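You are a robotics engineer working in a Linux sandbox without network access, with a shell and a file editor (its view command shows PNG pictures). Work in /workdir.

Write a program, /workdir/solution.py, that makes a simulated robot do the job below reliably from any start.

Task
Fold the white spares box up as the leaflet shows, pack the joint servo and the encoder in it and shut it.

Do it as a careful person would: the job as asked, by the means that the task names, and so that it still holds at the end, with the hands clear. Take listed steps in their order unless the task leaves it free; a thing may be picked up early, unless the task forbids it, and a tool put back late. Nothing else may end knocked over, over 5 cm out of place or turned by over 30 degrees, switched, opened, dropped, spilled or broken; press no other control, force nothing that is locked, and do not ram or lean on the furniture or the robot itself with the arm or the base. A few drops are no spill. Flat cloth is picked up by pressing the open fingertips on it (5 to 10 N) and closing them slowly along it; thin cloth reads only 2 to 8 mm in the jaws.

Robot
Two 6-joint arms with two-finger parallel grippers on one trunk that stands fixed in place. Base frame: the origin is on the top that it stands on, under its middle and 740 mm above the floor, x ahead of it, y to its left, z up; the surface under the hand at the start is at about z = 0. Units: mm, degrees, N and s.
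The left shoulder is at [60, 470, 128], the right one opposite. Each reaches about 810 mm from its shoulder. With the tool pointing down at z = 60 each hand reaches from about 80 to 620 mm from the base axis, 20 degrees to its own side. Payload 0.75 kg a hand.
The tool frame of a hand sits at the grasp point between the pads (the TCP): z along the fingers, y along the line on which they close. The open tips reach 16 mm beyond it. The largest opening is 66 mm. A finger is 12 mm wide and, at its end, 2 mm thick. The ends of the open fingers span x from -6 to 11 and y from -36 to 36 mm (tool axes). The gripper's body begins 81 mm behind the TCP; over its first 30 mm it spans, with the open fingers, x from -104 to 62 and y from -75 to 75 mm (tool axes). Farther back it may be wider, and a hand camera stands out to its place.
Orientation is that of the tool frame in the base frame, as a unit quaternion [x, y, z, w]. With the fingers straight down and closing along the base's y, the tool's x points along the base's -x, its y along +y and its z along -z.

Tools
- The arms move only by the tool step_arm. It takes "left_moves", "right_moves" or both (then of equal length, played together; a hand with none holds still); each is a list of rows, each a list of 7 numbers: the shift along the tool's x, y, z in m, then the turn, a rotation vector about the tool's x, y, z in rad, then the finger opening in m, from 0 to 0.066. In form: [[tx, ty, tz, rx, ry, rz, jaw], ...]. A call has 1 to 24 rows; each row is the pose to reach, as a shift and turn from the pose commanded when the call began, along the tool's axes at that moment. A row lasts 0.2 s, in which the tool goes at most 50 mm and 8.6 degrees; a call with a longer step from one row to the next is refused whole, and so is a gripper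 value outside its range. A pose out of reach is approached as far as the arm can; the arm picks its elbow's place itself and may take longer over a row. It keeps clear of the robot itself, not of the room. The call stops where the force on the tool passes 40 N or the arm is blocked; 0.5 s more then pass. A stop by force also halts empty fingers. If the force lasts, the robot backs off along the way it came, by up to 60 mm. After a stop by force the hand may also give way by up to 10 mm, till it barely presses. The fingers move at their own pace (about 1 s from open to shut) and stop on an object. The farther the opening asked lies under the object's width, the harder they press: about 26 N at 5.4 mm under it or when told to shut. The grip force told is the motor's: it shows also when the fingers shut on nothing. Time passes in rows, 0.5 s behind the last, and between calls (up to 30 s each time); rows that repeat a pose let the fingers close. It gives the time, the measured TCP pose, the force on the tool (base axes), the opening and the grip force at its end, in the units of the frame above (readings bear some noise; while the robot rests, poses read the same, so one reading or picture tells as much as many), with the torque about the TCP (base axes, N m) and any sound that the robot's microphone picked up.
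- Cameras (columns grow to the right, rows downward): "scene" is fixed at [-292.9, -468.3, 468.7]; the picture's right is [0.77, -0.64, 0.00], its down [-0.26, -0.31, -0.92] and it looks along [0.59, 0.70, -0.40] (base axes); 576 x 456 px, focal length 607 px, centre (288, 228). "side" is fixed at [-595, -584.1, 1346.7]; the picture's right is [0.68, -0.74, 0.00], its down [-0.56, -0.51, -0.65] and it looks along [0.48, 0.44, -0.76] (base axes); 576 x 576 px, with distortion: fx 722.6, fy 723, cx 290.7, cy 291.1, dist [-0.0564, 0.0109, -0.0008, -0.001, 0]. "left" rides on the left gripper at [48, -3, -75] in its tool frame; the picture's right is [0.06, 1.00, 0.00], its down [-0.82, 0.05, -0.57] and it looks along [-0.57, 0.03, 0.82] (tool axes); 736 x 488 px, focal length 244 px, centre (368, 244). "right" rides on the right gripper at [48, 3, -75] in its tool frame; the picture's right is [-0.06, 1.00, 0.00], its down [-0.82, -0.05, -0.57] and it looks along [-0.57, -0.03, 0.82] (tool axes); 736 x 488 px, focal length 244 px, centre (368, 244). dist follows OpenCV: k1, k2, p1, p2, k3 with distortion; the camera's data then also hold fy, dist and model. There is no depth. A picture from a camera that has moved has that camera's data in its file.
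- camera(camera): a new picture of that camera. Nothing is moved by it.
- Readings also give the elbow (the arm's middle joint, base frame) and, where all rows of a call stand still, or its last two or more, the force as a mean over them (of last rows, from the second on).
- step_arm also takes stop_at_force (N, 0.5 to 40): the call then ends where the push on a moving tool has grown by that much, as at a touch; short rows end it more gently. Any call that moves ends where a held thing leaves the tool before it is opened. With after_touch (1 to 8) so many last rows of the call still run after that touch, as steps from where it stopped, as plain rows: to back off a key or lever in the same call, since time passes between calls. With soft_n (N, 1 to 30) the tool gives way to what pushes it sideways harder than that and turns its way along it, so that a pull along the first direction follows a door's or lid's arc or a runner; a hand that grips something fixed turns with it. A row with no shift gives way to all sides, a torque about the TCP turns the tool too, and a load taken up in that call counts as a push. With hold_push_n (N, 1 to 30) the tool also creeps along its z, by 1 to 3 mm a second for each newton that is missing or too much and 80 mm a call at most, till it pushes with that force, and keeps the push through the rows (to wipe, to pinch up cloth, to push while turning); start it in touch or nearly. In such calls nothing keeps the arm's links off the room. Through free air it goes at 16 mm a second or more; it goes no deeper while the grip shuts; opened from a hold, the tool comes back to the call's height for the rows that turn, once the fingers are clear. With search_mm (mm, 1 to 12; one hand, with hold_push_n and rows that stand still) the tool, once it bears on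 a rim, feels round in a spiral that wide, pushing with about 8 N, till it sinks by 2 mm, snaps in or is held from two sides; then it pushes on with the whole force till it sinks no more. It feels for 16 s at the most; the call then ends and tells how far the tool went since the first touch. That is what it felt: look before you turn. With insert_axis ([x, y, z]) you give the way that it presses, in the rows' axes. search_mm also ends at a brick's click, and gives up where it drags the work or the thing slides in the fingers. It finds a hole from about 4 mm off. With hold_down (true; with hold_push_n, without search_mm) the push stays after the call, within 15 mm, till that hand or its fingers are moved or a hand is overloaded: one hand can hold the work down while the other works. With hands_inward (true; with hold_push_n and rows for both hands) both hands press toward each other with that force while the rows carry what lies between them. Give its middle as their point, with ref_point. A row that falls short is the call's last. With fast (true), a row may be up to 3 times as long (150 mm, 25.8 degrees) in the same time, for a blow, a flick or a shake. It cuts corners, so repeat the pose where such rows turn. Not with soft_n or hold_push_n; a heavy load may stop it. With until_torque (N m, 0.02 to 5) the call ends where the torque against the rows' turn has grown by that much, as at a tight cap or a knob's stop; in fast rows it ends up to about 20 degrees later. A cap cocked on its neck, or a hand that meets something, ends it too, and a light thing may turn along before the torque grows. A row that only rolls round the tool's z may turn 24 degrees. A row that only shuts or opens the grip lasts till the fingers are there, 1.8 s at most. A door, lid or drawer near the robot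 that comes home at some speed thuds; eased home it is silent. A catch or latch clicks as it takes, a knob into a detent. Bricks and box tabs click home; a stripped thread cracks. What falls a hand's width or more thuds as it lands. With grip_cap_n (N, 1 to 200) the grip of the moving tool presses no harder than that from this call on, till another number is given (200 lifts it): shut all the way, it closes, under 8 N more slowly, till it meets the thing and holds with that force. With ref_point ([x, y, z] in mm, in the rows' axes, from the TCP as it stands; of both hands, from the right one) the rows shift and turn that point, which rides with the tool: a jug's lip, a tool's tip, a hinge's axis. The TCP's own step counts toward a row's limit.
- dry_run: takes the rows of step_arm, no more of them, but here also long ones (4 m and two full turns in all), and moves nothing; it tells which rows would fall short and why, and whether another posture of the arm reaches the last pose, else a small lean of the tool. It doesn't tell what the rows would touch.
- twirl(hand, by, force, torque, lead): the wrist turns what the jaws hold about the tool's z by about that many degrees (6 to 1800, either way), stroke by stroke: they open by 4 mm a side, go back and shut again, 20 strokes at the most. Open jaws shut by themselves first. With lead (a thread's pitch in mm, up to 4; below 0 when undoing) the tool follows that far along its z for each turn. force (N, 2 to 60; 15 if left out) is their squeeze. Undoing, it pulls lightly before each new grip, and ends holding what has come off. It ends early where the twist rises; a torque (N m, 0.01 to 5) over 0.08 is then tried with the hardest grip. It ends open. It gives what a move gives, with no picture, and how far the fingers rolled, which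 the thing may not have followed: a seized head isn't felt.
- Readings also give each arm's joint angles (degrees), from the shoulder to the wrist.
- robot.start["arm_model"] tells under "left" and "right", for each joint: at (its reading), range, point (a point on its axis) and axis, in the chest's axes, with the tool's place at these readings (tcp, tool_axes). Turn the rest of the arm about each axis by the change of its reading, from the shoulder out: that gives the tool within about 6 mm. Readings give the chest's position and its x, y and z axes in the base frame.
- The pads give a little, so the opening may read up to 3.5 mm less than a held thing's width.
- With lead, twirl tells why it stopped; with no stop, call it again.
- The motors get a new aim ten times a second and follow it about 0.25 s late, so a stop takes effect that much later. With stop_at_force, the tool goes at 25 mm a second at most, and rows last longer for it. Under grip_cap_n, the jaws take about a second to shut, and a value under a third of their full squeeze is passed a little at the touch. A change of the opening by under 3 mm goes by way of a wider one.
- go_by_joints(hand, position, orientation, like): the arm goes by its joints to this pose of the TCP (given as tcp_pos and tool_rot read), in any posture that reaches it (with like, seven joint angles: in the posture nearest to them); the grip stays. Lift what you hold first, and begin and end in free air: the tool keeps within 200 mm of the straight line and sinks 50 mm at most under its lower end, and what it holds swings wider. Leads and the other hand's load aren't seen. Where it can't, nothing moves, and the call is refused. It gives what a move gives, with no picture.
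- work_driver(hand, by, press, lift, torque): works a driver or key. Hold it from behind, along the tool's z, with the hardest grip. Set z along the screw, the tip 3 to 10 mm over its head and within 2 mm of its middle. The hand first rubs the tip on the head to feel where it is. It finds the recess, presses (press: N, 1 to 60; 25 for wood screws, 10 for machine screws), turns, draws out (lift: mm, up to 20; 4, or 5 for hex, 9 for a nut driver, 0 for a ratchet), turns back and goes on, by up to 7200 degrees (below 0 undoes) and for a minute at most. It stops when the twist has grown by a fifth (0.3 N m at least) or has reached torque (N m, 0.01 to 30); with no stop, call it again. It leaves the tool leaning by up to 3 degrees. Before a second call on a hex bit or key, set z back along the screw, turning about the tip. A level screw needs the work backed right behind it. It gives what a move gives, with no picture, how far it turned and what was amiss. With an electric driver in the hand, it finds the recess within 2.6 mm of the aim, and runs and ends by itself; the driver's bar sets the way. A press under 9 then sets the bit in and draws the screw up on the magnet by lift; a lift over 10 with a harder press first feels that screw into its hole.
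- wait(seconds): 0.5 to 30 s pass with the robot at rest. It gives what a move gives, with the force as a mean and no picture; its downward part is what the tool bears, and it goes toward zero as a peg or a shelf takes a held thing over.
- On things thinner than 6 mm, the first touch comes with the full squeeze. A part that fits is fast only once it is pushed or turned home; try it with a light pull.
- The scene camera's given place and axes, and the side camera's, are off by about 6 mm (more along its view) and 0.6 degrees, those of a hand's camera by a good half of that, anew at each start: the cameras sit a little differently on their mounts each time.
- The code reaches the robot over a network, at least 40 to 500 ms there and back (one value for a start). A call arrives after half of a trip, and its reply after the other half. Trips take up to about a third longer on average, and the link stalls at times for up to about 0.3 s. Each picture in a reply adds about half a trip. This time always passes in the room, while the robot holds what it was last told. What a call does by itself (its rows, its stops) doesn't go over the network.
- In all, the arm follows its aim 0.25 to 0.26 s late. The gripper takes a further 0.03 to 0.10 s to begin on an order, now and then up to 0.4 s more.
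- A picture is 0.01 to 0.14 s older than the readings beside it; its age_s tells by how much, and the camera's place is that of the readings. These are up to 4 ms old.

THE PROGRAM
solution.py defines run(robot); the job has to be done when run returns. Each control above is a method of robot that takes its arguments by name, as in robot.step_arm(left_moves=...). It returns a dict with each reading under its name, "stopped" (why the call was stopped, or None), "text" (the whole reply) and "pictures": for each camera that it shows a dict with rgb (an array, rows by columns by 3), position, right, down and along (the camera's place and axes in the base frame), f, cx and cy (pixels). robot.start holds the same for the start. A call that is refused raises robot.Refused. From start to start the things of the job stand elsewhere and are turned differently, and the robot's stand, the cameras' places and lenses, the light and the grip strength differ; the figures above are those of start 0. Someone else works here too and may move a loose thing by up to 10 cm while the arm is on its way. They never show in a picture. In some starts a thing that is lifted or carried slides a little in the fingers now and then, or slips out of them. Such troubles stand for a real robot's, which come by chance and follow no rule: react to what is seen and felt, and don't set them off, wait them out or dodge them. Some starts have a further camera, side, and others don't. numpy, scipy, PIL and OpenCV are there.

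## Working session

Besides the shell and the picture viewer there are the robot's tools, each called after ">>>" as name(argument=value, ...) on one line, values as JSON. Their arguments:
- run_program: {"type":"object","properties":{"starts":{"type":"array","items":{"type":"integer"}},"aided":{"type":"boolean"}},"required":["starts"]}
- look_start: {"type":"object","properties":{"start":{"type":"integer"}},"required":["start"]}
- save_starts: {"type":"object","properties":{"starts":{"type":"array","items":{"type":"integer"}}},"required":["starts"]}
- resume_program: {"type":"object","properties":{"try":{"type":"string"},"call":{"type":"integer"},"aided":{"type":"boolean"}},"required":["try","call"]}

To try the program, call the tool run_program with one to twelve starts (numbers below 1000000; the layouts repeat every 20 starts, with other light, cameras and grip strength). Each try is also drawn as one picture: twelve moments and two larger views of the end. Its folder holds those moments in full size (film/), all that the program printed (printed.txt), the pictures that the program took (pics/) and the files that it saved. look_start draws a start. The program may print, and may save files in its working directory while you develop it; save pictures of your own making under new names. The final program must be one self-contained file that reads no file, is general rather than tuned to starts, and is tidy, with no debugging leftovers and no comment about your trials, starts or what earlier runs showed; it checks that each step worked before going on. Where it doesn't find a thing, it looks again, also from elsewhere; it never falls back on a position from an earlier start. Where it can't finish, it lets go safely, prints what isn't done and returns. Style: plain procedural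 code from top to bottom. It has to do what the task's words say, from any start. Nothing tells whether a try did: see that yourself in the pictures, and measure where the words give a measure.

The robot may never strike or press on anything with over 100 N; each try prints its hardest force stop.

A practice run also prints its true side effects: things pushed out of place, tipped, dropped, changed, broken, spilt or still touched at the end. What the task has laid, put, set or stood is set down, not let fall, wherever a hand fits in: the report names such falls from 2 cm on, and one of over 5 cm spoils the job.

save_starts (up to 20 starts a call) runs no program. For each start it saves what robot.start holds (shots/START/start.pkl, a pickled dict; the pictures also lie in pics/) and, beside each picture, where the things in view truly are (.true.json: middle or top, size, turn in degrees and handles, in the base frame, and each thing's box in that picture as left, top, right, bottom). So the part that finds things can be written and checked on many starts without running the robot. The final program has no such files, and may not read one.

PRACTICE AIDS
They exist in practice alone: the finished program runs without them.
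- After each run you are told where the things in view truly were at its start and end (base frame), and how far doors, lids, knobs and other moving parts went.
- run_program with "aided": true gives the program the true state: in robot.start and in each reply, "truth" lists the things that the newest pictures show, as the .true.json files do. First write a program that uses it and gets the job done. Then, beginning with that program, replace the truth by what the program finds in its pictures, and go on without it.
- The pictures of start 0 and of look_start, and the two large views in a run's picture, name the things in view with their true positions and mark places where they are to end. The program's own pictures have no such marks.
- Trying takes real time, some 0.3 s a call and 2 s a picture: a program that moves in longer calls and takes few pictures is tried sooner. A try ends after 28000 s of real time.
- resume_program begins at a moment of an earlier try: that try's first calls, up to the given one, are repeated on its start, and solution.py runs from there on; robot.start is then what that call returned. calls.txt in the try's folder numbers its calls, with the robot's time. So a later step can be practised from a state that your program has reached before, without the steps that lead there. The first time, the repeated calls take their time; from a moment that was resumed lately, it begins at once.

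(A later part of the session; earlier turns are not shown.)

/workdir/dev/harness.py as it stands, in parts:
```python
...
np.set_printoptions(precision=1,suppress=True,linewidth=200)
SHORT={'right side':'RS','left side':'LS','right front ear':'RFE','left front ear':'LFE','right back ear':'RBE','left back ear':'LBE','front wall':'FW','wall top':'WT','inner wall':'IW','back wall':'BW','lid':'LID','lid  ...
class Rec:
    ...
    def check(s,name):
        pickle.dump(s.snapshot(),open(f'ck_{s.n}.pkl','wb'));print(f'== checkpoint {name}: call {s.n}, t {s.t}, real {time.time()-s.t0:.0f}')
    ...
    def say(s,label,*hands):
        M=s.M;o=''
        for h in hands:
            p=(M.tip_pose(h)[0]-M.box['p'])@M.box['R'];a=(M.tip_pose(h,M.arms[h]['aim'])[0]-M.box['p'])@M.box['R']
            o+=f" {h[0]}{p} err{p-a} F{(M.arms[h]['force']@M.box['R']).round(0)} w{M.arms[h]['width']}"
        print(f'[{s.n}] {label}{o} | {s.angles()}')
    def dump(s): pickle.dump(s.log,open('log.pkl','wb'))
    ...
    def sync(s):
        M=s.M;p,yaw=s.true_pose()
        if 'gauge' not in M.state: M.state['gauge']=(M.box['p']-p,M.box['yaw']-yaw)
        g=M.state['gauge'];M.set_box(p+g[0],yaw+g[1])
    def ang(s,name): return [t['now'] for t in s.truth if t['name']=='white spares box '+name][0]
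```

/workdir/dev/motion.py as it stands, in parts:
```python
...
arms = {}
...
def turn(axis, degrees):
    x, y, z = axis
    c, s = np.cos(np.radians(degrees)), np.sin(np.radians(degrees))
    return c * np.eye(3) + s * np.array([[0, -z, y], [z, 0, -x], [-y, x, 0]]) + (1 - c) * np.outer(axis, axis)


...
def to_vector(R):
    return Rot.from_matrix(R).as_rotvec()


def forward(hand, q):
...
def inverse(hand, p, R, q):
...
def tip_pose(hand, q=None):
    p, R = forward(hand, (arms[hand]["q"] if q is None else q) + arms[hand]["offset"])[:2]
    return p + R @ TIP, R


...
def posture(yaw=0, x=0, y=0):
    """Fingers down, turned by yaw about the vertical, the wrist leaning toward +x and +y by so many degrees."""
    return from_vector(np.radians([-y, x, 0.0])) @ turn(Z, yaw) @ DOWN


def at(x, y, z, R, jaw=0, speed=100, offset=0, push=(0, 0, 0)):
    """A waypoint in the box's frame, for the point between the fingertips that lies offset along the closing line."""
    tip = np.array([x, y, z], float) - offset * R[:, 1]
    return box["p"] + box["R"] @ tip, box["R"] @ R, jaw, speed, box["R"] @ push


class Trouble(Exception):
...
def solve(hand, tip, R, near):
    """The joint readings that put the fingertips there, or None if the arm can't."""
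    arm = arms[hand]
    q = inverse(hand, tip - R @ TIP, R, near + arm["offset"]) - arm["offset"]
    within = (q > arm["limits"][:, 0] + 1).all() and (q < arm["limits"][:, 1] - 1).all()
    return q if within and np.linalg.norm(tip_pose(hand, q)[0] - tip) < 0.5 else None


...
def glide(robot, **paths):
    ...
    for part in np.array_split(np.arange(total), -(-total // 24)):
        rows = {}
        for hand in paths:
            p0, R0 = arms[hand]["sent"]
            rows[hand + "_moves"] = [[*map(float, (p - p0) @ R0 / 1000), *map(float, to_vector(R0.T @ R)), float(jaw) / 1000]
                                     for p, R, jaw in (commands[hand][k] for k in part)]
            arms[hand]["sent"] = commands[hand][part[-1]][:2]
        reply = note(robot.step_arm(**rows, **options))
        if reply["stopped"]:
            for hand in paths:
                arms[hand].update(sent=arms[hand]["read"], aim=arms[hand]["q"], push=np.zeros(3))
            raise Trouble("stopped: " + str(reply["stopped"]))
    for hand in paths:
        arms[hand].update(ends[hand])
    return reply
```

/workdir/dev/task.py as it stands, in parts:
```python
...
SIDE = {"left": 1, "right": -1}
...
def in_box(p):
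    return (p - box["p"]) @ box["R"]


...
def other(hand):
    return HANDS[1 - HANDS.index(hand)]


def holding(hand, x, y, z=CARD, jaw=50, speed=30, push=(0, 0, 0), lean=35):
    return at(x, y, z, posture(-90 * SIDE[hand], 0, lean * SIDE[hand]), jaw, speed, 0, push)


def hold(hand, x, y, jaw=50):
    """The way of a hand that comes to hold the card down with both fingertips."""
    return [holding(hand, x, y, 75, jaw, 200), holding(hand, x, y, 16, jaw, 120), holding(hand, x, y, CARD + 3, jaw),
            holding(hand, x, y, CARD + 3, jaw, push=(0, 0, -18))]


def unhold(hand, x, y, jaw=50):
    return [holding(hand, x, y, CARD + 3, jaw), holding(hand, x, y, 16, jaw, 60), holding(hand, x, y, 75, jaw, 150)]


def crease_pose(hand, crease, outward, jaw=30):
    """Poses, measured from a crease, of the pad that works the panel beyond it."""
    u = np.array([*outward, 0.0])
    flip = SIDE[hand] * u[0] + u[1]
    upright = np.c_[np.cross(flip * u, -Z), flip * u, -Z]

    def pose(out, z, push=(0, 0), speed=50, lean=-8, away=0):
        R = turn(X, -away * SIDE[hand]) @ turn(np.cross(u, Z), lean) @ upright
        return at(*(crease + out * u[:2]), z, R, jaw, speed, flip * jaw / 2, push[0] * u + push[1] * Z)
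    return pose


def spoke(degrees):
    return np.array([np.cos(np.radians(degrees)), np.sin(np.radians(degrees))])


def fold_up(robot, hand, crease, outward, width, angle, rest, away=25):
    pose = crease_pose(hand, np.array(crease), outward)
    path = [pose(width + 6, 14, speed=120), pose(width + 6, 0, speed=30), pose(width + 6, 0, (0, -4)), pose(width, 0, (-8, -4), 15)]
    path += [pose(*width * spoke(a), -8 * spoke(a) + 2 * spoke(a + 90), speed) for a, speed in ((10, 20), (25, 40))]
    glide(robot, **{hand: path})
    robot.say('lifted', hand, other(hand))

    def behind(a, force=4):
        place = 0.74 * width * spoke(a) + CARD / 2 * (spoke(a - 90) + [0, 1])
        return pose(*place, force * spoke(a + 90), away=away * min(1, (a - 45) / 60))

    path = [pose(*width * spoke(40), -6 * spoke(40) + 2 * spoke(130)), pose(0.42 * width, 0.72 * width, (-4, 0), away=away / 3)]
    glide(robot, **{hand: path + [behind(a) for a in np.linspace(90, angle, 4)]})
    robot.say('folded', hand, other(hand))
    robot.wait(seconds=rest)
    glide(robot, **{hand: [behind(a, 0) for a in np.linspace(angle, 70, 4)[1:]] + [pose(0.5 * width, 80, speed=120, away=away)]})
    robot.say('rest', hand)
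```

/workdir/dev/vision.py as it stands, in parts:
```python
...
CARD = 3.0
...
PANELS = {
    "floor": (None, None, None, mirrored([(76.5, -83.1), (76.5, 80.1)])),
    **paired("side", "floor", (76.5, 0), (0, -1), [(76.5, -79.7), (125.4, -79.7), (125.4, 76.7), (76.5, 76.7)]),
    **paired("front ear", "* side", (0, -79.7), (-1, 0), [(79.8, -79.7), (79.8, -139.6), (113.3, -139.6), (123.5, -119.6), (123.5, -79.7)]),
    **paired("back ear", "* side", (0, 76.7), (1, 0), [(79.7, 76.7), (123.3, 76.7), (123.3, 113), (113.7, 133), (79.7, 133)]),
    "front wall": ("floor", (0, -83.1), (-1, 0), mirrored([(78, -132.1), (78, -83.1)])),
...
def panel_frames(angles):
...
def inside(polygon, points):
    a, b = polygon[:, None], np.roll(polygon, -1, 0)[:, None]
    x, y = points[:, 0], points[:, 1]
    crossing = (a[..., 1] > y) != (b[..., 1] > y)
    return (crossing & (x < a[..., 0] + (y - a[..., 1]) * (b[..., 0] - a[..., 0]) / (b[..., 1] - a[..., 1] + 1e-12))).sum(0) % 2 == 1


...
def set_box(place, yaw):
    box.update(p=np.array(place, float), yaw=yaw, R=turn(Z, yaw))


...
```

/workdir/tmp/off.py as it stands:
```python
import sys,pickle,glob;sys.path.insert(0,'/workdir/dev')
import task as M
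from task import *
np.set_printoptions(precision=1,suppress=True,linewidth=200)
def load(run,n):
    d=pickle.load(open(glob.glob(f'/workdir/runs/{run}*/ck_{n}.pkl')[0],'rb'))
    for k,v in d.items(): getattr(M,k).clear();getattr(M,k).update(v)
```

```bash
cd /workdir; cat > dev/clear.py <<'EOF'
"""offline clearance model (design aid)"""
from task import *
from scipy.spatial import cKDTree
def boxpts(lo,hi,d=6):
    ax=[np.linspace(a,b,max(2,int((b-a)/d)+1)) for a,b in zip(lo,hi)]
    G=np.stack(np.meshgrid(*ax,indexing='ij'),-1).reshape(-1,3)
    return G[(np.isclose(G,lo)|np.isclose(G,hi)).any(1)]
def grip_parts(jaw):
    f=[]
    for z in np.arange(16,-82,-4.):
        d=16-z
        q=boxpts((-3-.19*d,jaw/2,z),(9+.13*d,jaw/2+2+.364*d,z+.01),4);f+=[q,q*[1,-1,1]]
    cyl=np.array([(30*np.cos(a),30*np.sin(a),z) for a in np.arange(0,6.28,.25) for z in np.arange(-215,-110,6)])
    return dict(finger=np.vstack(f),rail=boxpts((-22,-75,-110),(22,75,-81)),cam=boxpts((22,-20,-97),(64,20,-72)),d405=boxpts((-118,-23,-145),(-22,23,-92)),body=cyl)
def hand_pts(hand,wp,q=None):
    tip,R,jaw=wp[:3];P={k:tip-R@TIP+v@R.T for k,v in grip_parts(jaw).items()}
    if q is not None:
        pts=forward(hand,q)[3];w=tip-R@TIP-200*R[:,2];a=pts[2];d=(a-w)/np.linalg.norm(a-w);e1=np.cross(d,Z);e1/=np.linalg.norm(e1);e2=np.cross(d,e1)
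        P['arm']=np.array([w+d*s+30*(np.cos(t)*e1+np.sin(t)*e2) for s in np.arange(-20,250,8) for t in np.arange(0,6.28,.3)])
    return P
def panel_pts(angles,d=4):
    o={}
    for n,(R,t) in panel_frames(angles).items():
        ol=np.array(PANELS[n][3],float);g=np.stack(np.meshgrid(np.arange(ol[:,0].min()+.01,ol[:,0].max(),d),np.arange(ol[:,1].min()+.01,ol[:,1].max(),d)),-1).reshape(-1,2)
        g=np.vstack([g[inside(ol,g)]]+[a+(b-a)*np.linspace(0,1,20)[:,None] for a,b in zip(ol,np.roll(ol,-1,0))])
        o[n]=box['p']+(np.c_[g,np.full(len(g),1.5)]@R.T+t)@box['R'].T
    return o
def pole():
    a=[(48*np.cos(t),48*np.sin(t),z) for t in np.arange(0,6.28,.15) for z in np.arange(0,45,6)]
    a+=[(38*np.cos(t),38*np.sin(t),z) for t in np.arange(0,6.28,.15) for z in np.arange(45,120,6)]
    a+=[(-140*s+25*np.cos(t),25*np.sin(t),80+530*s) for t in np.arange(0,6.28,.2) for s in np.arange(0,1,.015)]
    return {'pole':np.array(a)}
def gap(A,B):
    best=(1e9,'')
    for kb,b in B.items():
        T=cKDTree(b)
        for ka,a in A.items():
            best=min(best,(T.query(a)[0].min(),f'{ka}-{kb}'))
    return f'{best[1]} {best[0]:.0f}'
def report(label,angles=None,**wps):
    P={};o=label+': '
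    for h,wp in wps.items():
        q=solve(h,wp[0],wp[1],inverse(h,wp[0]-wp[1]@TIP,wp[1],np.array([SIDE[h]*-70+0*arms[h]['aim'][0],20,70,0,70,0])*0+arms[h]['aim']))
        P[h]=hand_pts(h,wp,q);body={k:v for k,v in P[h].items() if k!='finger'};allp=np.vstack(list(P[h].values()))
        o+=f"{h[0]}[q {'NO' if q is None else q.round().astype(int)} {gap(P[h],pole())} zmin {min(v[:,2].min() for v in body.values()):.0f} leaf {(allp[:,0]-.51*allp[:,2]).max():.0f}"
        if angles is not None: o+=' '+gap(body,panel_pts(angles))+' '+gap({'finger':P[h]['finger']},{k:v for k,v in panel_pts(angles).items() if k!='floor'})
        o+='] '
    if len(P)==2: o+=gap(P['left'],P['right'])
    print(o)
EOF
cat > tmp/c1.py <<'EOF'
from off import *
load('007',44)
from clear import *
set_box([205,30,0],0)
for s in (1,-1):
  for yy in (0,45):
    c,u=np.array([76.5*s,yy]),(s,0)
    pose=crease_pose('left',c,u)
    for name,wp in (('start',pose(55,0)),('90',pose(1.5,36,away=19)),('140',pose(-27,25,away=25))):
        report(f'{s} {yy} {name}',{'right side':80} if s<0 else None,left=wp,right=holding('right',-25*s,yy,6))
EOF
cd tmp; python3 c1.py
```

```text
1 0 start: l[q [ 55  42  66   9  78 -34] rail-pole 223 zmin 86 leaf 365] r[q [ 74  24 108  31  18 -46] rail-pole 67 zmin 43 leaf 217] rail-rail 15
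1 0 90: l[q [ 56  24  94  23  55 -44] rail-pole 176 zmin 98 leaf 298] r[q [ 74  24 108  31  18 -46] rail-pole 67 zmin 43 leaf 217] rail-d405 4
1 0 140: l[q [ 58  20 104  31  44 -51] rail-pole 150 zmin 78 leaf 278] r[q [ 74  24 108  31  18 -46] rail-pole 67 zmin 43 leaf 217] rail-d405 3
1 45 start: l[q [ 53  35  80   9  72 -38] rail-pole 228 zmin 86 leaf 365] r[q [ 76  30  97  22  22 -35] rail-pole 66 zmin 43 leaf 217] rail-rail 15
1 45 90: l[q [ 53  18 103  25  52 -50] rail-pole 189 zmin 98 leaf 298] r[q [ 76  30  97  22  22 -35] rail-pole 66 zmin 43 leaf 217] rail-d405 4
1 45 140: l[q [ 54  15 113  34  43 -58] rail-pole 167 zmin 78 leaf 278] r[q [ 76  30  97  22  22 -35] rail-pole 66 zmin 43 leaf 217] rail-d405 3
-1 0 start: l[q [89 26 95 -8 61  6] finger-pole 0 zmin 86 leaf 103 cam-left side 87 finger-left side 3] r[q [ 67  26 104  34  23 -54] rail-pole 117 zmin 43 leaf 267 rail-right side 25 finger-right side 9] rail-rail 15
-1 0 90: l[q [ 81  13 111  -7  39   1] rail-pole 28 zmin 98 leaf 139 cam-left back ear 96 finger-left side 32] r[q [ 67  26 104  34  23 -54] rail-pole 117 zmin 43 leaf 267 rail-right side 25 finger-right side 9] rail-d405 4
-1 0 140: l[q [ 76  13 115  -4  28  -6] rail-pole 56 zmin 78 leaf 174 cam-back wall 76 finger-left side 33] r[q [ 67  26 104  34  23 -54] rail-pole 117 zmin 43 leaf 267 rail-right side 25 finger-right side 9] rail-d405 3
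-1 45 start: l[q [ 89  19 107  -8  56   7] d405-pole 11 zmin 86 leaf 103 cam-left side 87 finger-left side 3] r[q [ 69  32  92  26  26 -44] rail-pole 112 zmin 43 leaf 267 rail-right side 25 finger-right side 9] rail-rail 15
-1 45 90: l[q [ 80   6 121  -7  36   0] rail-pole 60 zmin 98 leaf 139 cam-left back ear 96 finger-left side 32] r[q [ 69  32  92  26  26 -44] rail-pole 112 zmin 43 leaf 267 rail-right side 25 finger-right side 9] rail-d405 4
-1 45 140: l[q [ 74   6 125  -2  25  -8] rail-pole 84 zmin 78 leaf 174 cam-lid 76 finger-left side 33] r[q [ 69  32  92  26  26 -44] rail-pole 112 zmin 43 leaf 267 rail-right side 25 finger-right side 9] rail-d405 3
```

```bash
cd /workdir; cat >> dev/harness.py <<'EOF'
    def dry(s,label,**paths):
        M=s.M;rows={};n=max(len(p) for p in paths.values())
        for h,path in paths.items():
            p0,R0=M.arms[h]['sent'];q=M.arms[h]['aim'];rows[h+'_moves']=[]
            for k in range(n):
                tip,R,jaw=path[min(k,len(path)-1)][:3]
                q=M.inverse(h,tip-R@M.TIP,R,q);p=tip-R@M.TIP
                rows[h+'_moves'].append([*map(float,(p-p0)@R0/1000),*map(float,M.to_vector(R0.T@R)),jaw/1000])
        r=s.robot.dry_run(**rows);s.n+=1
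        print(label,'->',r['text'][:420].replace('\n',' | '))
EOF
cat > solution.py <<'EOF'
import sys; sys.path.insert(0,'/workdir/dev')
import task as M
from task import *
from harness import Rec
def run(robot):
    robot=Rec(robot,M); robot.load('007',44); set_box([205,30,0],0)
    for s in (1,-1):
        c,u=np.array([76.5*s,40]),(s,0)
        pose=crease_pose('left',c,u)
        for hx,jaw,lean,away in((25,50,35,25),(35,30,42,32)):
            H=[holding('right',-hx*s,-80,90,jaw,lean=lean)]*2+[holding('right',-hx*s,40,6,jaw,lean=lean)]
            robot.dry(f'side {s} {hx}',left=[pose(0,150),pose(30,60),pose(30,60)]+[pose(-7-10*k,25,away=away) for k in range(12)],right=H)
    for yy in (0,30,55):
        pose=crease_pose('left',np.array([-76.5,yy]),(-1,0))
        robot.dry(f'pole {yy}',left=[pose(0,150),pose(0,60)]+[pose(5+10*k,0) for k in range(14)])
        robot.dry(f'pole high {yy}',left=[pose(0,150),pose(0,60)]+[pose(5+10*k,30) for k in range(14)])
EOF
```

```text
(no output)
```

>>> resume_program(try="025_start11", call=44)

```text
start 11: the program ran to its end; ended at 87 s after 10 calls; force stops 0; side effects: none; picture: runs/026_start11/film.png
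truly, at the start (base frame, mm): white spares box middle [225.0, 24.0, 2.0], turned 18.0 degrees; joint servo middle [158.0, -214.0, 10.0], turned -31.0 degrees; white spares box inside top [225.0, 25.0, 3.0], turned 18.0 degrees; encoder middle [461.0, -129.0, 10.0], turned -26.0 degrees; white spares box right side middle [322.0, 55.0, 2.0], turned to -0.0 degrees (shut 90.0, open 0.0); white spares box right front ear middle [354.0, -48.0, 2.0], turned to -0.0 degrees (shut 90.0, open 0.0); white spares box right back ear middle [289.0, 155.0, 2.0], turned to 0.0 degrees (shut 90.0, open 0.0); white spares box front wall middle [258.0, -77.0, 2.0], turned to -0.0 degrees (shut 90.0, open 0.0); white spares box wall top middle [266.0, -104.0, 2.0], turned to -0.0 degrees (shut 90.0, open 0.0); white spares box back wall middle [193.0, 125.0, 2.0], turned to -0.0 degrees (shut 90.0, open 0.0); white spares box inner wall middle [275.0, -130.0, 2.0], turned to 0.0 degrees (shut 90.0, open 0.0); leaflet middle [607.0, 26.0, 133.0], turned -90.0 degrees; red patch lead middle [317.0, -291.0, 3.0]; white spares box left side middle [129.0, -7.0, 2.0], turned to -0.0 degrees (shut 90.0, open 0.0); white spares box right lid wing middle [248.0, 252.0, 2.0], turned to 0.0 degrees (shut 90.0, open 0.0); white spares box left front ear middle [162.0, -109.0, 2.0], turned to -0.0 degrees (shut 90.0, open 0.0)
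truly, at the end (base frame, mm): white spares box middle [211.0, 42.0, 2.0], turned 5.0 degrees; joint servo middle [158.0, -214.0, 10.0], turned -31.0 degrees; white spares box inside top [211.0, 44.0, 3.0], turned 5.0 degrees; encoder middle [461.0, -129.0, 10.0], turned -26.0 degrees; white spares box back wall middle [202.0, 148.0, 2.0], turned to -0.1 degrees (shut 90.0, open 0.0); white spares box left back ear middle [102.0, 140.0, 2.0], turned to 0.1 degrees (shut 90.0, open 0.0); white spares box right back ear middle [303.0, 156.0, 2.0], turned to 0.2 degrees (shut 90.0, open 0.0); white spares box lid middle [194.0, 249.0, 2.0], turned to 0.1 degrees (shut 90.0, open 0.0); red patch lead middle [317.0, -291.0, 3.0]; white spares box left side middle [110.0, 34.0, 2.0], turned to 0.1 degrees (shut 90.0, open 0.0); white spares box right side middle [312.0, 51.0, 2.0], turned to 0.2 degrees (shut 90.0, open 0.0); white spares box left lid wing middle [103.0, 245.0, 2.0], turned to 0.2 degrees (shut 90.0, open 0.0); white spares box right lid wing middle [284.0, 260.0, 2.0], turned to 0.7 degrees (shut 90.0, open 0.0); red banana plug middle [297.0, -393.0, 6.0], turned -100.0 degrees; red banana plug middle [337.0, -393.0, 6.0], turned -100.0 degrees; yellow banana plug middle [382.0, -393.0, 6.0], turned -70.0 degrees
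truly, parts that move: white spares box right side turns from 90 (shut) to 0 (open) degrees: -0 at the start, -0 to 0.2 on the way, 0.2 at the end; white spares box right front ear turns from 90 (shut) to 0 (open) degrees: -0 at the start, -0 to -0 on the way, -0 at the end; white spares box right back ear turns from 90 (shut) to 0 (open) degrees: 0 at the start, 0 to 0.2 on the way, 0.2 at the end; white spares box front wall turns from 90 (shut) to 0 (open) degrees: -0 at the start, -0 to -0 on the way, -0 at the end; white spares box wall top turns from 90 (shut) to 0 (open) degrees: -0 at the start, -0 to -0 on the way, -0 at the end; white spares box back wall turns from 90 (shut) to 0 (open) degrees: -0 at the start, -0.1 to -0 on the way, -0.1 at the end; white spares box inner wall turns from 90 (shut) to 0 (open) degrees: 0 at the start, 0 to 0 on the way, 0 at the end; white spares box left side turns from 90 (shut) to 0 (open) degrees: -0 at the start, -0 to 0.1 on the way, 0.1 at the end
side 1 25 -> every row is in reach
side 1 35 -> every row is in reach
side -1 25 -> left hand would fall short: row 12 (row 12: the arm would meet the other arm; short by 4.0 mm and 0.0 degrees; another posture of the arm reaches the last pose)
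side -1 35 -> every row is in reach
pole 0 -> left hand would fall short: row 6, 7, 8, 9, 10, 11, 12, 13, 14, 15, 16 (row 6: the arm would meet the robot's body; short by 12.0 mm and 0.0 degrees; no clear posture reaches the last pose from here)
pole high 0 -> left hand would fall short: row 7, 8, 9, 10, 11, 12, 13, 14, 15, 16 (row 7: the arm would meet the robot's body; short by 4.0 mm and 0.0 degrees; no clear posture reaches the last pose from here)
pole 30 -> left hand would fall short: row 7, 8, 9, 10, 11, 12, 13, 14, 15, 16 (row 7: the arm would meet the robot's body; short by 8.0 mm and 0.0 degrees; no clear posture reaches the last pose from here; it does with the tool turned by [-21.0, 21.0, -3.0] degrees about the base axes)
pole high 30 -> left hand would fall short: row 9, 10, 11, 12, 13, 14, 15, 16 (row 9: the arm would meet the robot's body; short by 4.0 mm and 0.0 degrees; no clear posture reaches the last pose from here; it does with the tool turned by [0.0, 15.0, 0.0] degrees about the base axes)
pole 55 -> left hand would fall short: row 12, 13, 14, 15, 16 (row 12: the arm would meet the robot's body; short by 5.0 mm and 0.0 degrees; no clear posture reaches the last pose from here; it does with the tool turned by [0.0, 30.0, 0.0] degrees about the base axes)
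pole high 55 -> left hand would fall short: row 13, 14, 15, 16 (row 13: the arm would meet the robot's body; short by 5.0 mm and 0.0 degrees; no clear posture reaches the last pose from here; it does with the tool turned by [0.0, 30.0, 0.0] degrees about the base axes)
```

```bash
cd /workdir
python3 - <<'EOF'
s=open('dev/motion.py').read()
s=s.replace('''        if reply["stopped"]:
            for hand in paths:
                arms[hand].update(sent=arms[hand]["read"], aim=arms[hand]["q"], push=np.zeros(3))
            raise Trouble("stopped: " + str(reply["stopped"]))
''','''        hitches = [str(value) for key, value in reply.items() if value and (key == "stopped" or "out of reach" in key)]
        if hitches:
            for hand in paths:
                arms[hand].update(sent=arms[hand]["read"], aim=arms[hand]["q"], push=np.zeros(3))
            raise Trouble(hitches[0])
''')
open('dev/motion.py','w').write(s)
s=open('dev/task.py').read()
i=s.index('    path = [pose(width + 6, 14');j=s.index("    robot.say('lifted'")
s=s[:i]+'''    glide(robot, **{hand: [pose(width + 6, 14, speed=120), pose(width + 6, 0, speed=30), pose(width + 6, 0, (0, -8))]})
    robot.say('down', hand)
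    glide(robot, **{hand: [pose(width, 0, (-8, -5), 15)]})
    robot.say('pull', hand)
    glide(robot, **{hand: [pose(*width * spoke(a), -8 * spoke(a) + 2 * spoke(a + 90), speed) for a, speed in ((10, 20), (25, 40))]})
'''+s[j:]
open('dev/task.py','w').write(s)
EOF
cat > solution.py <<'EOF'
import sys; sys.path.insert(0,'/workdir/dev')
import task as M
from task import *
from harness import Rec
def run(robot):
    robot=Rec(robot,M); robot.load('007',44); robot.sync()
    for s,yy,rest in ((1,0,4),(-1,55,15)):
        c,u=np.array([76.5*s,yy]),(s,0)
        pose=crease_pose('left',c,u)
        glide(robot,left=[pose(55,90,speed=200,away=25),pose(55,75,speed=200)],right=[holding('right',-20*s,-50,90,speed=200)])
        glide(robot,right=hold('right',-20*s,yy))
        fold_up(robot,'left',c,u,48.9,140,rest)
        glide(robot,right=unhold('right',-20*s,yy)+[holding('right',0,-70,100,speed=200)],left=[at(60*s,80,100,posture(-90,0,25),30,200)]); robot.sync()
    robot.check('sides')
    robot.dump()
EOF
```

```text
(no output)
```

>>> resume_program(try="026_start11", call=44, aided=true)

```text
start 11: the program ran to its end; ended at 153 s after 18 calls; force stops 0; side effects: none; picture: runs/027_start11/film.png
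truly, at the start (base frame, mm): white spares box middle [225.0, 24.0, 2.0], turned 18.0 degrees; joint servo middle [158.0, -214.0, 10.0], turned -31.0 degrees; white spares box inside top [225.0, 25.0, 3.0], turned 18.0 degrees; encoder middle [461.0, -129.0, 10.0], turned -26.0 degrees; white spares box right side middle [322.0, 55.0, 2.0], turned to -0.0 degrees (shut 90.0, open 0.0); white spares box right front ear middle [354.0, -48.0, 2.0], turned to -0.0 degrees (shut 90.0, open 0.0); white spares box right back ear middle [289.0, 155.0, 2.0], turned to 0.0 degrees (shut 90.0, open 0.0); white spares box front wall middle [258.0, -77.0, 2.0], turned to -0.0 degrees (shut 90.0, open 0.0); white spares box wall top middle [266.0, -104.0, 2.0], turned to -0.0 degrees (shut 90.0, open 0.0); white spares box back wall middle [193.0, 125.0, 2.0], turned to -0.0 degrees (shut 90.0, open 0.0); white spares box inner wall middle [275.0, -130.0, 2.0], turned to 0.0 degrees (shut 90.0, open 0.0); leaflet middle [607.0, 26.0, 133.0], turned -90.0 degrees; red patch lead middle [317.0, -291.0, 3.0]; white spares box left side middle [129.0, -7.0, 2.0], turned to -0.0 degrees (shut 90.0, open 0.0); white spares box right lid wing middle [248.0, 252.0, 2.0], turned to 0.0 degrees (shut 90.0, open 0.0); white spares box left front ear middle [162.0, -109.0, 2.0], turned to -0.0 degrees (shut 90.0, open 0.0)
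truly, at the end (base frame, mm): white spares box middle [210.0, 42.0, 2.0], turned 5.0 degrees; joint servo middle [158.0, -214.0, 10.0], turned -31.0 degrees; white spares box inside top [210.0, 44.0, 3.0], turned 5.0 degrees; encoder middle [461.0, -129.0, 10.0], turned -26.0 degrees; white spares box front wall middle [220.0, -64.0, 2.0], turned to 0.0 degrees (shut 90.0, open 0.0); white spares box left back ear middle [100.0, 138.0, 2.0], turned to 0.1 degrees (shut 90.0, open 0.0); white spares box wall top middle [223.0, -92.0, 2.0], turned to 0.2 degrees (shut 90.0, open 0.0); white spares box back wall middle [200.0, 148.0, 2.0], turned to 0.0 degrees (shut 90.0, open 0.0); white spares box inner wall middle [225.0, -119.0, 2.0], turned to 0.0 degrees (shut 90.0, open 0.0); white spares box left side middle [109.0, 32.0, 2.0], turned to 0.0 degrees (shut 90.0, open 0.0); white spares box right front ear middle [321.0, -56.0, 2.0], turned to 0.0 degrees (shut 90.0, open 0.0); white spares box left front ear middle [120.0, -75.0, 2.0], turned to 0.1 degrees (shut 90.0, open 0.0); white spares box right side middle [311.0, 51.0, 2.0], turned to 0.1 degrees (shut 90.0, open 0.0); white spares box left lid wing middle [100.0, 243.0, 2.0], turned to 0.2 degrees (shut 90.0, open 0.0); white spares box lid middle [190.0, 248.0, 2.0], turned to -0.1 degrees (shut 90.0, open 0.0); white spares box right back ear middle [301.0, 157.0, 2.0], turned to 0.2 degrees (shut 90.0, open 0.0)
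truly, parts that move: white spares box right side turns from 90 (shut) to 0 (open) degrees: -0 at the start, -0 to 0.2 on the way, 0.1 at the end; white spares box right front ear turns from 90 (shut) to 0 (open) degrees: -0 at the start, -0 to 0.1 on the way, 0 at the end; white spares box right back ear turns from 90 (shut) to 0 (open) degrees: 0 at the start, 0 to 0.2 on the way, 0.2 at the end; white spares box front wall turns from 90 (shut) to 0 (open) degrees: -0 at the start, -0 to -0 on the way, 0 at the end; white spares box wall top turns from 90 (shut) to 0 (open) degrees: -0 at the start, -0 to 0.2 on the way, 0.2 at the end; white spares box back wall turns from 90 (shut) to 0 (open) degrees: -0 at the start, -0.1 to 0.1 on the way, 0 at the end; white spares box inner wall turns from 90 (shut) to 0 (open) degrees: 0 at the start, 0 to 0 on the way, 0 at the end; white spares box left side turns from 90 (shut) to 0 (open) degrees: -0 at the start, -0 to 0.1 on the way, 0 at the end
[47] down l[117.4   0.6   2.7] err[0.9 0.6 0.6] F[ 0. -0. 10.] w29.2 | box[211, 42, 2],5,t0
[48] pull l[107.8   0.7   3.2] err[-2.8  0.7  1.1] F[5. 2. 0.] w31.4 | box[211, 42, 2],5,t0
[49] lifted l[90.8 -2.8 18.2] err[-15.2  -2.8  -4.5] F[ 5. -8.  0.] w29.8 r[-23.9  -0.1   6.2] err[-3.9 -0.1  0.2] F[ 0.  2. 18.] w49.9 | box[209, 42, 2],5,t0
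[50] folded l[30.3  1.9 24.7] err[-4.6  1.1 -3.1] F[ 2. -2.  1.] w29.8 r[-24.1  -0.1   6.2] err[-4.1 -0.1  0.2] F[ 1.  2. 17.] w49.9 | box[209, 42, 2],5,t0
[52] rest l[86.1 -0.9 83. ] err[ 0.  -1.8  1.1] F[ 2. -5.  0.] w29.8 | box[209, 42, 2],5,t0
[56] down l[-117.    55.2    1.1] err[-0.5  0.2 -1. ] F[-1.  1.  7.] w29.7 | box[210, 42, 2],6,t0
[57] pull l[-110.7   54.8    1.4] err[-0.1 -0.2 -0.7] F[-9. -2.  4.] w31.6 | box[210, 42, 2],6,t0
[58] lifted l[-94.6  56.5  21. ] err[11.3  1.5 -1.7] F[-1.  4. -2.] w30.1 r[19.1 53.9  6.5] err[-0.9 -1.1  0.5] F[ 1.  1. 17.] w50.1 | box[210, 42, 2],5,t0
[59] folded l[-32.6  57.9  23.7] err[ 2.3  2.  -4.1] F[-0. -1. -0.] w30.1 r[19.2 53.7  6.5] err[-0.8 -1.3  0.5] F[ 1.  1. 16.] w50.1 | box[210, 42, 2],5,t0
[61] rest l[-86.2  54.9  83.2] err[-0.1 -1.   1.3] F[ 1. -2. -1.] w30.1 | box[210, 42, 2],5,t0
== checkpoint sides: call 62, t 152.4, real 120
```

```bash
cd /workdir; cat > solution.py <<'EOF'
import sys; sys.path.insert(0,'/workdir/dev')
import task as M
from task import *
from harness import Rec
def run(robot):
    robot=Rec(robot,M); robot.load('007',44); robot.sync()
    width=48.9
    for s,yy,trials in ((1,0,[(30,-8,8),(66,-4,8),(66,-4,12)]),(-1,55,[(30,-8,12),(66,-4,14)])):
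        name='right side' if s>0 else 'left side'
        c,u=np.array([76.5*s,yy]),(s,0)
        pose=crease_pose('left',c,u)
        glide(robot,left=[pose(55,90,speed=200,away=25),pose(55,75,speed=200)],right=[holding('right',-20*s,-50,90,speed=200)])
        glide(robot,right=hold('right',-20*s,yy))
        for jaw,lean,pull in trials:
            P=crease_pose('left',c,u,jaw); pose=lambda *a,**k:P(*a,**k,lean=lean)
            glide(robot,left=[pose(width + 6, 14, speed=120), pose(width + 6, 0, speed=30), pose(width + 6, 0, (0, -8))])
            glide(robot,left=[pose(width, 0, (-pull, -5), 15)],right=[holding('right',-20*s,yy,6,push=(s*pull/3,0,-19))])
            print((jaw,lean,pull))
            for a in (0,5,9,13,17,21,26,32,40):
                if a: glide(robot,left=[pose(*width * spoke(a), -pull * spoke(a) + 2 * spoke(a+90), 20)])
                p,R=tip_pose('left');t=in_box(p+R[:,1]*np.sign(R[0,1])*s*arms['left']['width']/2);th=robot.ang(name);v=np.array([s*t[0]-76.5,t[2]-1.5])
                F=arms['left']['force']@box['R'];F=np.array([s*F[0],F[2]])
                print(f'   a {a} th {th} radial {v@spoke(th):.1f} across {v@spoke(th+90):.1f} Fr {F@spoke(th):.0f} Ft {F@spoke(th+90):.0f} w {arms["left"]["width"]}')
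                if a>=9 and th<a/2-1: break
            glide(robot,left=[pose(width+8,14+a/2)]);robot.sync();robot.say('rest')
            if robot.ang(name)>5: break
        glide(robot,right=unhold('right',-20*s,yy)+[holding('right',0,-70,100,speed=200)],left=[at(60*s,80,100,posture(-90,0,25),30,200)]); robot.sync()
    robot.dump()
EOF
```

```text
(no output)
```

>>> resume_program(try="027_start11", call=44, aided=true)

```text
start 11: the program ran to its end; ended at 172 s after 47 calls; force stops 0; side effects: none; picture: runs/028_start11/film.png
truly, at the start (base frame, mm): white spares box middle [225.0, 24.0, 2.0], turned 18.0 degrees; joint servo middle [158.0, -214.0, 10.0], turned -31.0 degrees; white spares box inside top [225.0, 25.0, 3.0], turned 18.0 degrees; encoder middle [461.0, -129.0, 10.0], turned -26.0 degrees; white spares box right side middle [322.0, 55.0, 2.0], turned to -0.0 degrees (shut 90.0, open 0.0); white spares box right front ear middle [354.0, -48.0, 2.0], turned to -0.0 degrees (shut 90.0, open 0.0); white spares box right back ear middle [289.0, 155.0, 2.0], turned to 0.0 degrees (shut 90.0, open 0.0); white spares box front wall middle [258.0, -77.0, 2.0], turned to -0.0 degrees (shut 90.0, open 0.0); white spares box wall top middle [266.0, -104.0, 2.0], turned to -0.0 degrees (shut 90.0, open 0.0); white spares box back wall middle [193.0, 125.0, 2.0], turned to -0.0 degrees (shut 90.0, open 0.0); white spares box inner wall middle [275.0, -130.0, 2.0], turned to 0.0 degrees (shut 90.0, open 0.0); leaflet middle [607.0, 26.0, 133.0], turned -90.0 degrees; red patch lead middle [317.0, -291.0, 3.0]; white spares box left side middle [129.0, -7.0, 2.0], turned to -0.0 degrees (shut 90.0, open 0.0); white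 spares box right lid wing middle [248.0, 252.0, 2.0], turned to 0.0 degrees (shut 90.0, open 0.0); white spares box left front ear middle [162.0, -109.0, 2.0], turned to -0.0 degrees (shut 90.0, open 0.0)
truly, at the end (base frame, mm): white spares box middle [208.0, 42.0, 2.0], turned 6.0 degrees; joint servo middle [158.0, -214.0, 10.0], turned -31.0 degrees; white spares box inside top [208.0, 43.0, 3.0], turned 6.0 degrees; encoder middle [461.0, -129.0, 10.0], turned -26.0 degrees; white spares box front wall middle [219.0, -64.0, 2.0], turned to -0.0 degrees (shut 90.0, open 0.0); white spares box left back ear middle [98.0, 137.0, 7.0], turned to 0.1 degrees (shut 90.0, open 0.0); white spares box wall top middle [222.0, -92.0, 2.0], turned to 0.2 degrees (shut 90.0, open 0.0); white spares box back wall middle [198.0, 147.0, 2.0], turned to 0.1 degrees (shut 90.0, open 0.0); white spares box inner wall middle [224.0, -119.0, 2.0], turned to 0.0 degrees (shut 90.0, open 0.0); white spares box left side middle [108.0, 32.0, 7.0], turned to 11.7 degrees (shut 90.0, open 0.0); white spares box right front ear middle [319.0, -56.0, 6.0], turned to 0.0 degrees (shut 90.0, open 0.0); white spares box left front ear middle [119.0, -75.0, 7.0], turned to 0.0 degrees (shut 90.0, open 0.0); white spares box right side middle [309.0, 51.0, 6.0], turned to 10.4 degrees (shut 90.0, open 0.0); white spares box left lid wing middle [97.0, 242.0, 2.0], turned to 0.2 degrees (shut 90.0, open 0.0); white spares box lid middle [188.0, 248.0, 2.0], turned to -0.1 degrees (shut 90.0, open 0.0); white spares box right back ear middle [298.0, 157.0, 6.0], turned to 0.2 degrees (shut 90.0, open 0.0)
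truly, parts that move: white spares box right side turns from 90 (shut) to 0 (open) degrees: -0 at the start, -0 to 30.8 on the way, 10.4 at the end; white spares box right front ear turns from 90 (shut) to 0 (open) degrees: -0 at the start, -0 to 0.1 on the way, 0 at the end; white spares box right back ear turns from 90 (shut) to 0 (open) degrees: 0 at the start, 0 to 0.2 on the way, 0.2 at the end; white spares box front wall turns from 90 (shut) to 0 (open) degrees: -0 at the start, -0 to -0 on the way, -0 at the end; white spares box wall top turns from 90 (shut) to 0 (open) degrees: -0 at the start, -0 to 0.2 on the way, 0.2 at the end; white spares box back wall turns from 90 (shut) to 0 (open) degrees: -0 at the start, -0.1 to 0.2 on the way, 0.1 at the end; white spares box inner wall turns from 90 (shut) to 0 (open) degrees: 0 at the start, 0 to 0 on the way, 0 at the end; white spares box left side turns from 90 (shut) to 0 (open) degrees: -0 at the start, -0 to 32.5 on the way, 11.7 at the end
(30, -8, 8)
   a 0 th 0.2 radial 47.1 across -0.8 Fr 5 Ft 2 w 31.7
   a 5 th 4.5 radial 47.0 across -0.7 Fr 13 Ft -1 w 31.8
   a 9 th 6.6 radial 46.7 across -0.5 Fr 7 Ft -4 w 31.7
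   a 13 th 9.2 radial 46.5 across -0.3 Fr 10 Ft -3 w 31.6
   a 17 th 11.3 radial 46.5 across -0.4 Fr 15 Ft -5 w 31.9
   a 21 th 15.5 radial 46.3 across 0.0 Fr 9 Ft -6 w 31.8
   a 26 th 0.4 radial 27.3 across 14.1 Fr 2 Ft -1 w 29.6
[55] rest | box[210, 42, 2],5,t0
(66, -4, 8)
   a 0 th 0.4 radial 47.1 across -1.2 Fr 9 Ft 4 w 66.0
   a 5 th 5.3 radial 46.8 across -1.2 Fr 9 Ft -3 w 66.0
   a 9 th 7.6 radial 46.6 across -0.9 Fr 9 Ft -4 w 66.0
   a 13 th 10.1 radial 46.3 across -0.8 Fr 11 Ft -4 w 66.0
   a 17 th 12.1 radial 45.8 across -0.6 Fr 10 Ft -5 w 66.0
   a 21 th 14.4 radial 45.4 across -0.3 Fr 13 Ft -5 w 66.0
   a 26 th 18.0 radial 45.3 across -0.1 Fr 13 Ft -6 w 66.0
   a 32 th 23.8 radial 44.7 across 0.5 Fr 10 Ft -4 w 66.0
   a 40 th 30.8 radial 45.0 across 1.1 Fr 11 Ft -6 w 66.0
[66] rest | box[207, 43, 2],6,t0 RS=10
(30, -8, 12)
   a 0 th 0.0 radial 49.4 across -2.1 Fr 12 Ft 3 w 32.2
   a 5 th 4.7 radial 49.1 across -2.2 Fr 12 Ft -4 w 32.5
   a 9 th 7.0 radial 49.0 across -2.1 Fr 11 Ft -5 w 32.5
   a 13 th 9.2 radial 48.7 across -2.1 Fr 11 Ft -6 w 32.5
   a 17 th 11.8 radial 48.6 across -2.1 Fr 13 Ft -6 w 32.5
   a 21 th 14.8 radial 48.4 across -2.1 Fr 11 Ft -8 w 32.6
   a 26 th 19.3 radial 47.9 across -2.0 Fr 12 Ft -5 w 32.5
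   a 32 th 3.6 radial 26.8 across 17.9 Fr 0 Ft -1 w 29.7
[79] rest | box[208, 42, 2],6,t0 LS=4 RS=10
(66, -4, 14)
   a 0 th 3.6 radial 49.0 across -5.3 Fr 14 Ft 5 w 66.1
   a 5 th 7.9 radial 48.8 across -5.6 Fr 14 Ft -4 w 66.1
   a 9 th 11.7 radial 48.1 across -5.5 Fr 14 Ft -5 w 66.1
   a 13 th 14.4 radial 47.8 across -5.5 Fr 14 Ft -5 w 66.1
   a 17 th 17.9 radial 47.4 across -5.2 Fr 14 Ft -5 w 66.1
   a 21 th 21.3 radial 47.0 across -4.9 Fr 12 Ft -5 w 66.1
   a 26 th 24.9 radial 46.5 across -5.0 Fr 14 Ft -5 w 66.1
   a 32 th 29.1 radial 45.9 across -4.7 Fr 12 Ft -7 w 66.0
   a 40 th 32.5 radial 45.9 across -4.5 Fr 12 Ft -9 w 66.0
[90] rest | box[208, 41, 2],6,t0 LS=12 RS=10
```

```bash
cd /workdir
python3 - <<'EOF'
s=open('dev/task.py').read()
i=s.index('def crease_pose')
s=s[:i]+'''def crease_pose(hand, crease, outward, jaw, lean):
    """Poses, measured from a crease, of the pad that works the panel beyond it."""
    u = np.array([*outward, 0.0])
    flip = SIDE[hand] * u[0] + u[1]
    upright = np.c_[np.cross(flip * u, -Z), flip * u, -Z]

    def pose(out, z, push=(0, 0), speed=50, away=0):
        R = turn(X, -away * SIDE[hand]) @ turn(np.cross(u, Z), lean) @ upright
        return at(*(crease + out * u[:2]), z, R, jaw, speed, flip * jaw / 2, push[0] * u + push[1] * Z)
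    return pose


def spoke(degrees):
    return np.array([np.cos(np.radians(degrees)), np.sin(np.radians(degrees))])


def start_crease(robot, hand, crease, outward, width):
    """Presses a pad against the edge of a flat panel and raises it a little, so that the edge stays off the table."""
    pose = crease_pose(hand, crease, outward, 66, -5)
    glide(robot, **{hand: [pose(width + 6, 14, speed=120), pose(width + 6, 0, speed=30), pose(width + 6, 0, (0, -8))]})
    glide(robot, **{hand: [pose(width, 0, (-12, -5), 15)]})
    robot.say('pull', hand)
    glide(robot, **{hand: [pose(*width * spoke(a), -12 * spoke(a) + 5 * spoke(a + 90), 15) for a in (8, 16, 26)]})
    robot.say('started', hand)
    glide(robot, **{hand: [pose(width - 3, width * 0.4), pose(width + 8, 20)]})
    robot.say('left', hand)


def fold_up(robot, hand, crease, outward, width, angle, rest, away=25):
    start_crease(robot, hand, crease, outward, width)
    pose = crease_pose(hand, crease, outward, 30, -10)
    glide(robot, **{hand: [pose(width + 8, 2), pose(width, 2, (-7, 0), 20)] + [
        pose(*(width * spoke(a) - [0, 6]), -7 * spoke(a) + 4 * spoke(a + 90), 40) for a in (25, 45)]})
    robot.say('lifted', hand)

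    def behind(a, force=5):
        place = 0.74 * width * spoke(a) + CARD / 2 * (spoke(a - 90) + [0, 1])
        return pose(*place, force * spoke(a + 90), away=away * min(1, (a - 45) / 60))

    glide(robot, **{hand: [pose(0.42 * width, 0.7 * width, (-5, 0), away=away / 3)] + [behind(a) for a in np.linspace(90, angle, 4)]})
    robot.say('folded', hand, other(hand))
    robot.wait(seconds=rest)
    glide(robot, **{hand: [behind(a, 0) for a in np.linspace(angle, 70, 4)[1:]] + [pose(0.5 * width, 80, speed=120, away=away)]})
    robot.say('rest', hand)


def fold_ear(robot, hand, sx, side, angle, rest):
    sy = SIDE[hand]
    R = posture(0, 0, 15 * sy)
    up, inward = np.array([sx * spoke(side)[0], 0, spoke(side)[1]]), np.array([-sx * spoke(side)[1], 0, spoke(side)[0]])
    corner = np.array([76.5 * sx, 78.2 * sy - 1.5, 1.5]) + 46 * up

    def behind(a, gap=10, rise=0, force=0, speed=70):
        along, ahead = (c * sy * Y + s * inward for c, s in (spoke(a), spoke(a + 90)))
        return at(*(corner + 33 * along - gap * ahead + 18 * R[:, 2] + rise * Z), R, 0, speed, 0, force * ahead)

    glide(robot, **{hand: [behind(0, 20, 45, speed=200), behind(0, 20, speed=120)] + [behind(a, force=2) for a in np.linspace(0, angle, 8)[1:]]})
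    robot.say('ear', hand, other(hand))
    robot.wait(seconds=rest)
    glide(robot, **{hand: [behind(a) for a in np.linspace(angle, 55, 5)[1:]] + [behind(55, 12, 45, speed=120)]})
    robot.say('rest', hand)
'''
open('dev/task.py','w').write(s)
EOF
cat > solution.py <<'EOF'
import sys; sys.path.insert(0,'/workdir/dev')
import task as M
from task import *
from harness import Rec
def run(robot):
    robot=Rec(robot,M); robot.load('007',44); robot.sync()
    for s,yy,rest in ((1,0,4),(-1,55,15)):
        c,u=np.array([76.5*s,yy]),(s,0)
        pose=crease_pose('left',c,u,66,-5)
        glide(robot,left=[pose(55,90,speed=200,away=25),pose(55,75,speed=200)],right=[holding('right',-20*s,-50,90,speed=200)])
        glide(robot,right=hold('right',-20*s,yy))
        fold_up(robot,'left',c,u,48.9,140,rest)
        glide(robot,right=unhold('right',-20*s,yy)+[holding('right',0,-70,100,speed=200)],left=[at(60*s,80,100,posture(-90,0,25),30,200)]); robot.sync()
    robot.check('sides')
    for hand,sy in (('left',1),('right',-1)):
        h=other(hand)
        glide(robot,**{hand:[at(0,130*sy,100,posture(0,0,15*sy),0,200)],h:[holding(h,0,-60*sy,100,speed=200)]})
        glide(robot,**{h:hold(h,0,-20*sy,60)})
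        for sx,rest in((1,1),(-1,6)):
            fold_ear(robot,hand,sx,robot.ang('right side' if sx>0 else 'left side'),150,rest)
        if sy>0: glide(robot,**{h:unhold(h,0,-20*sy,60)})
        robot.sync()
    robot.check('ears')
    robot.dump()
EOF
```

```text
(no output)
```

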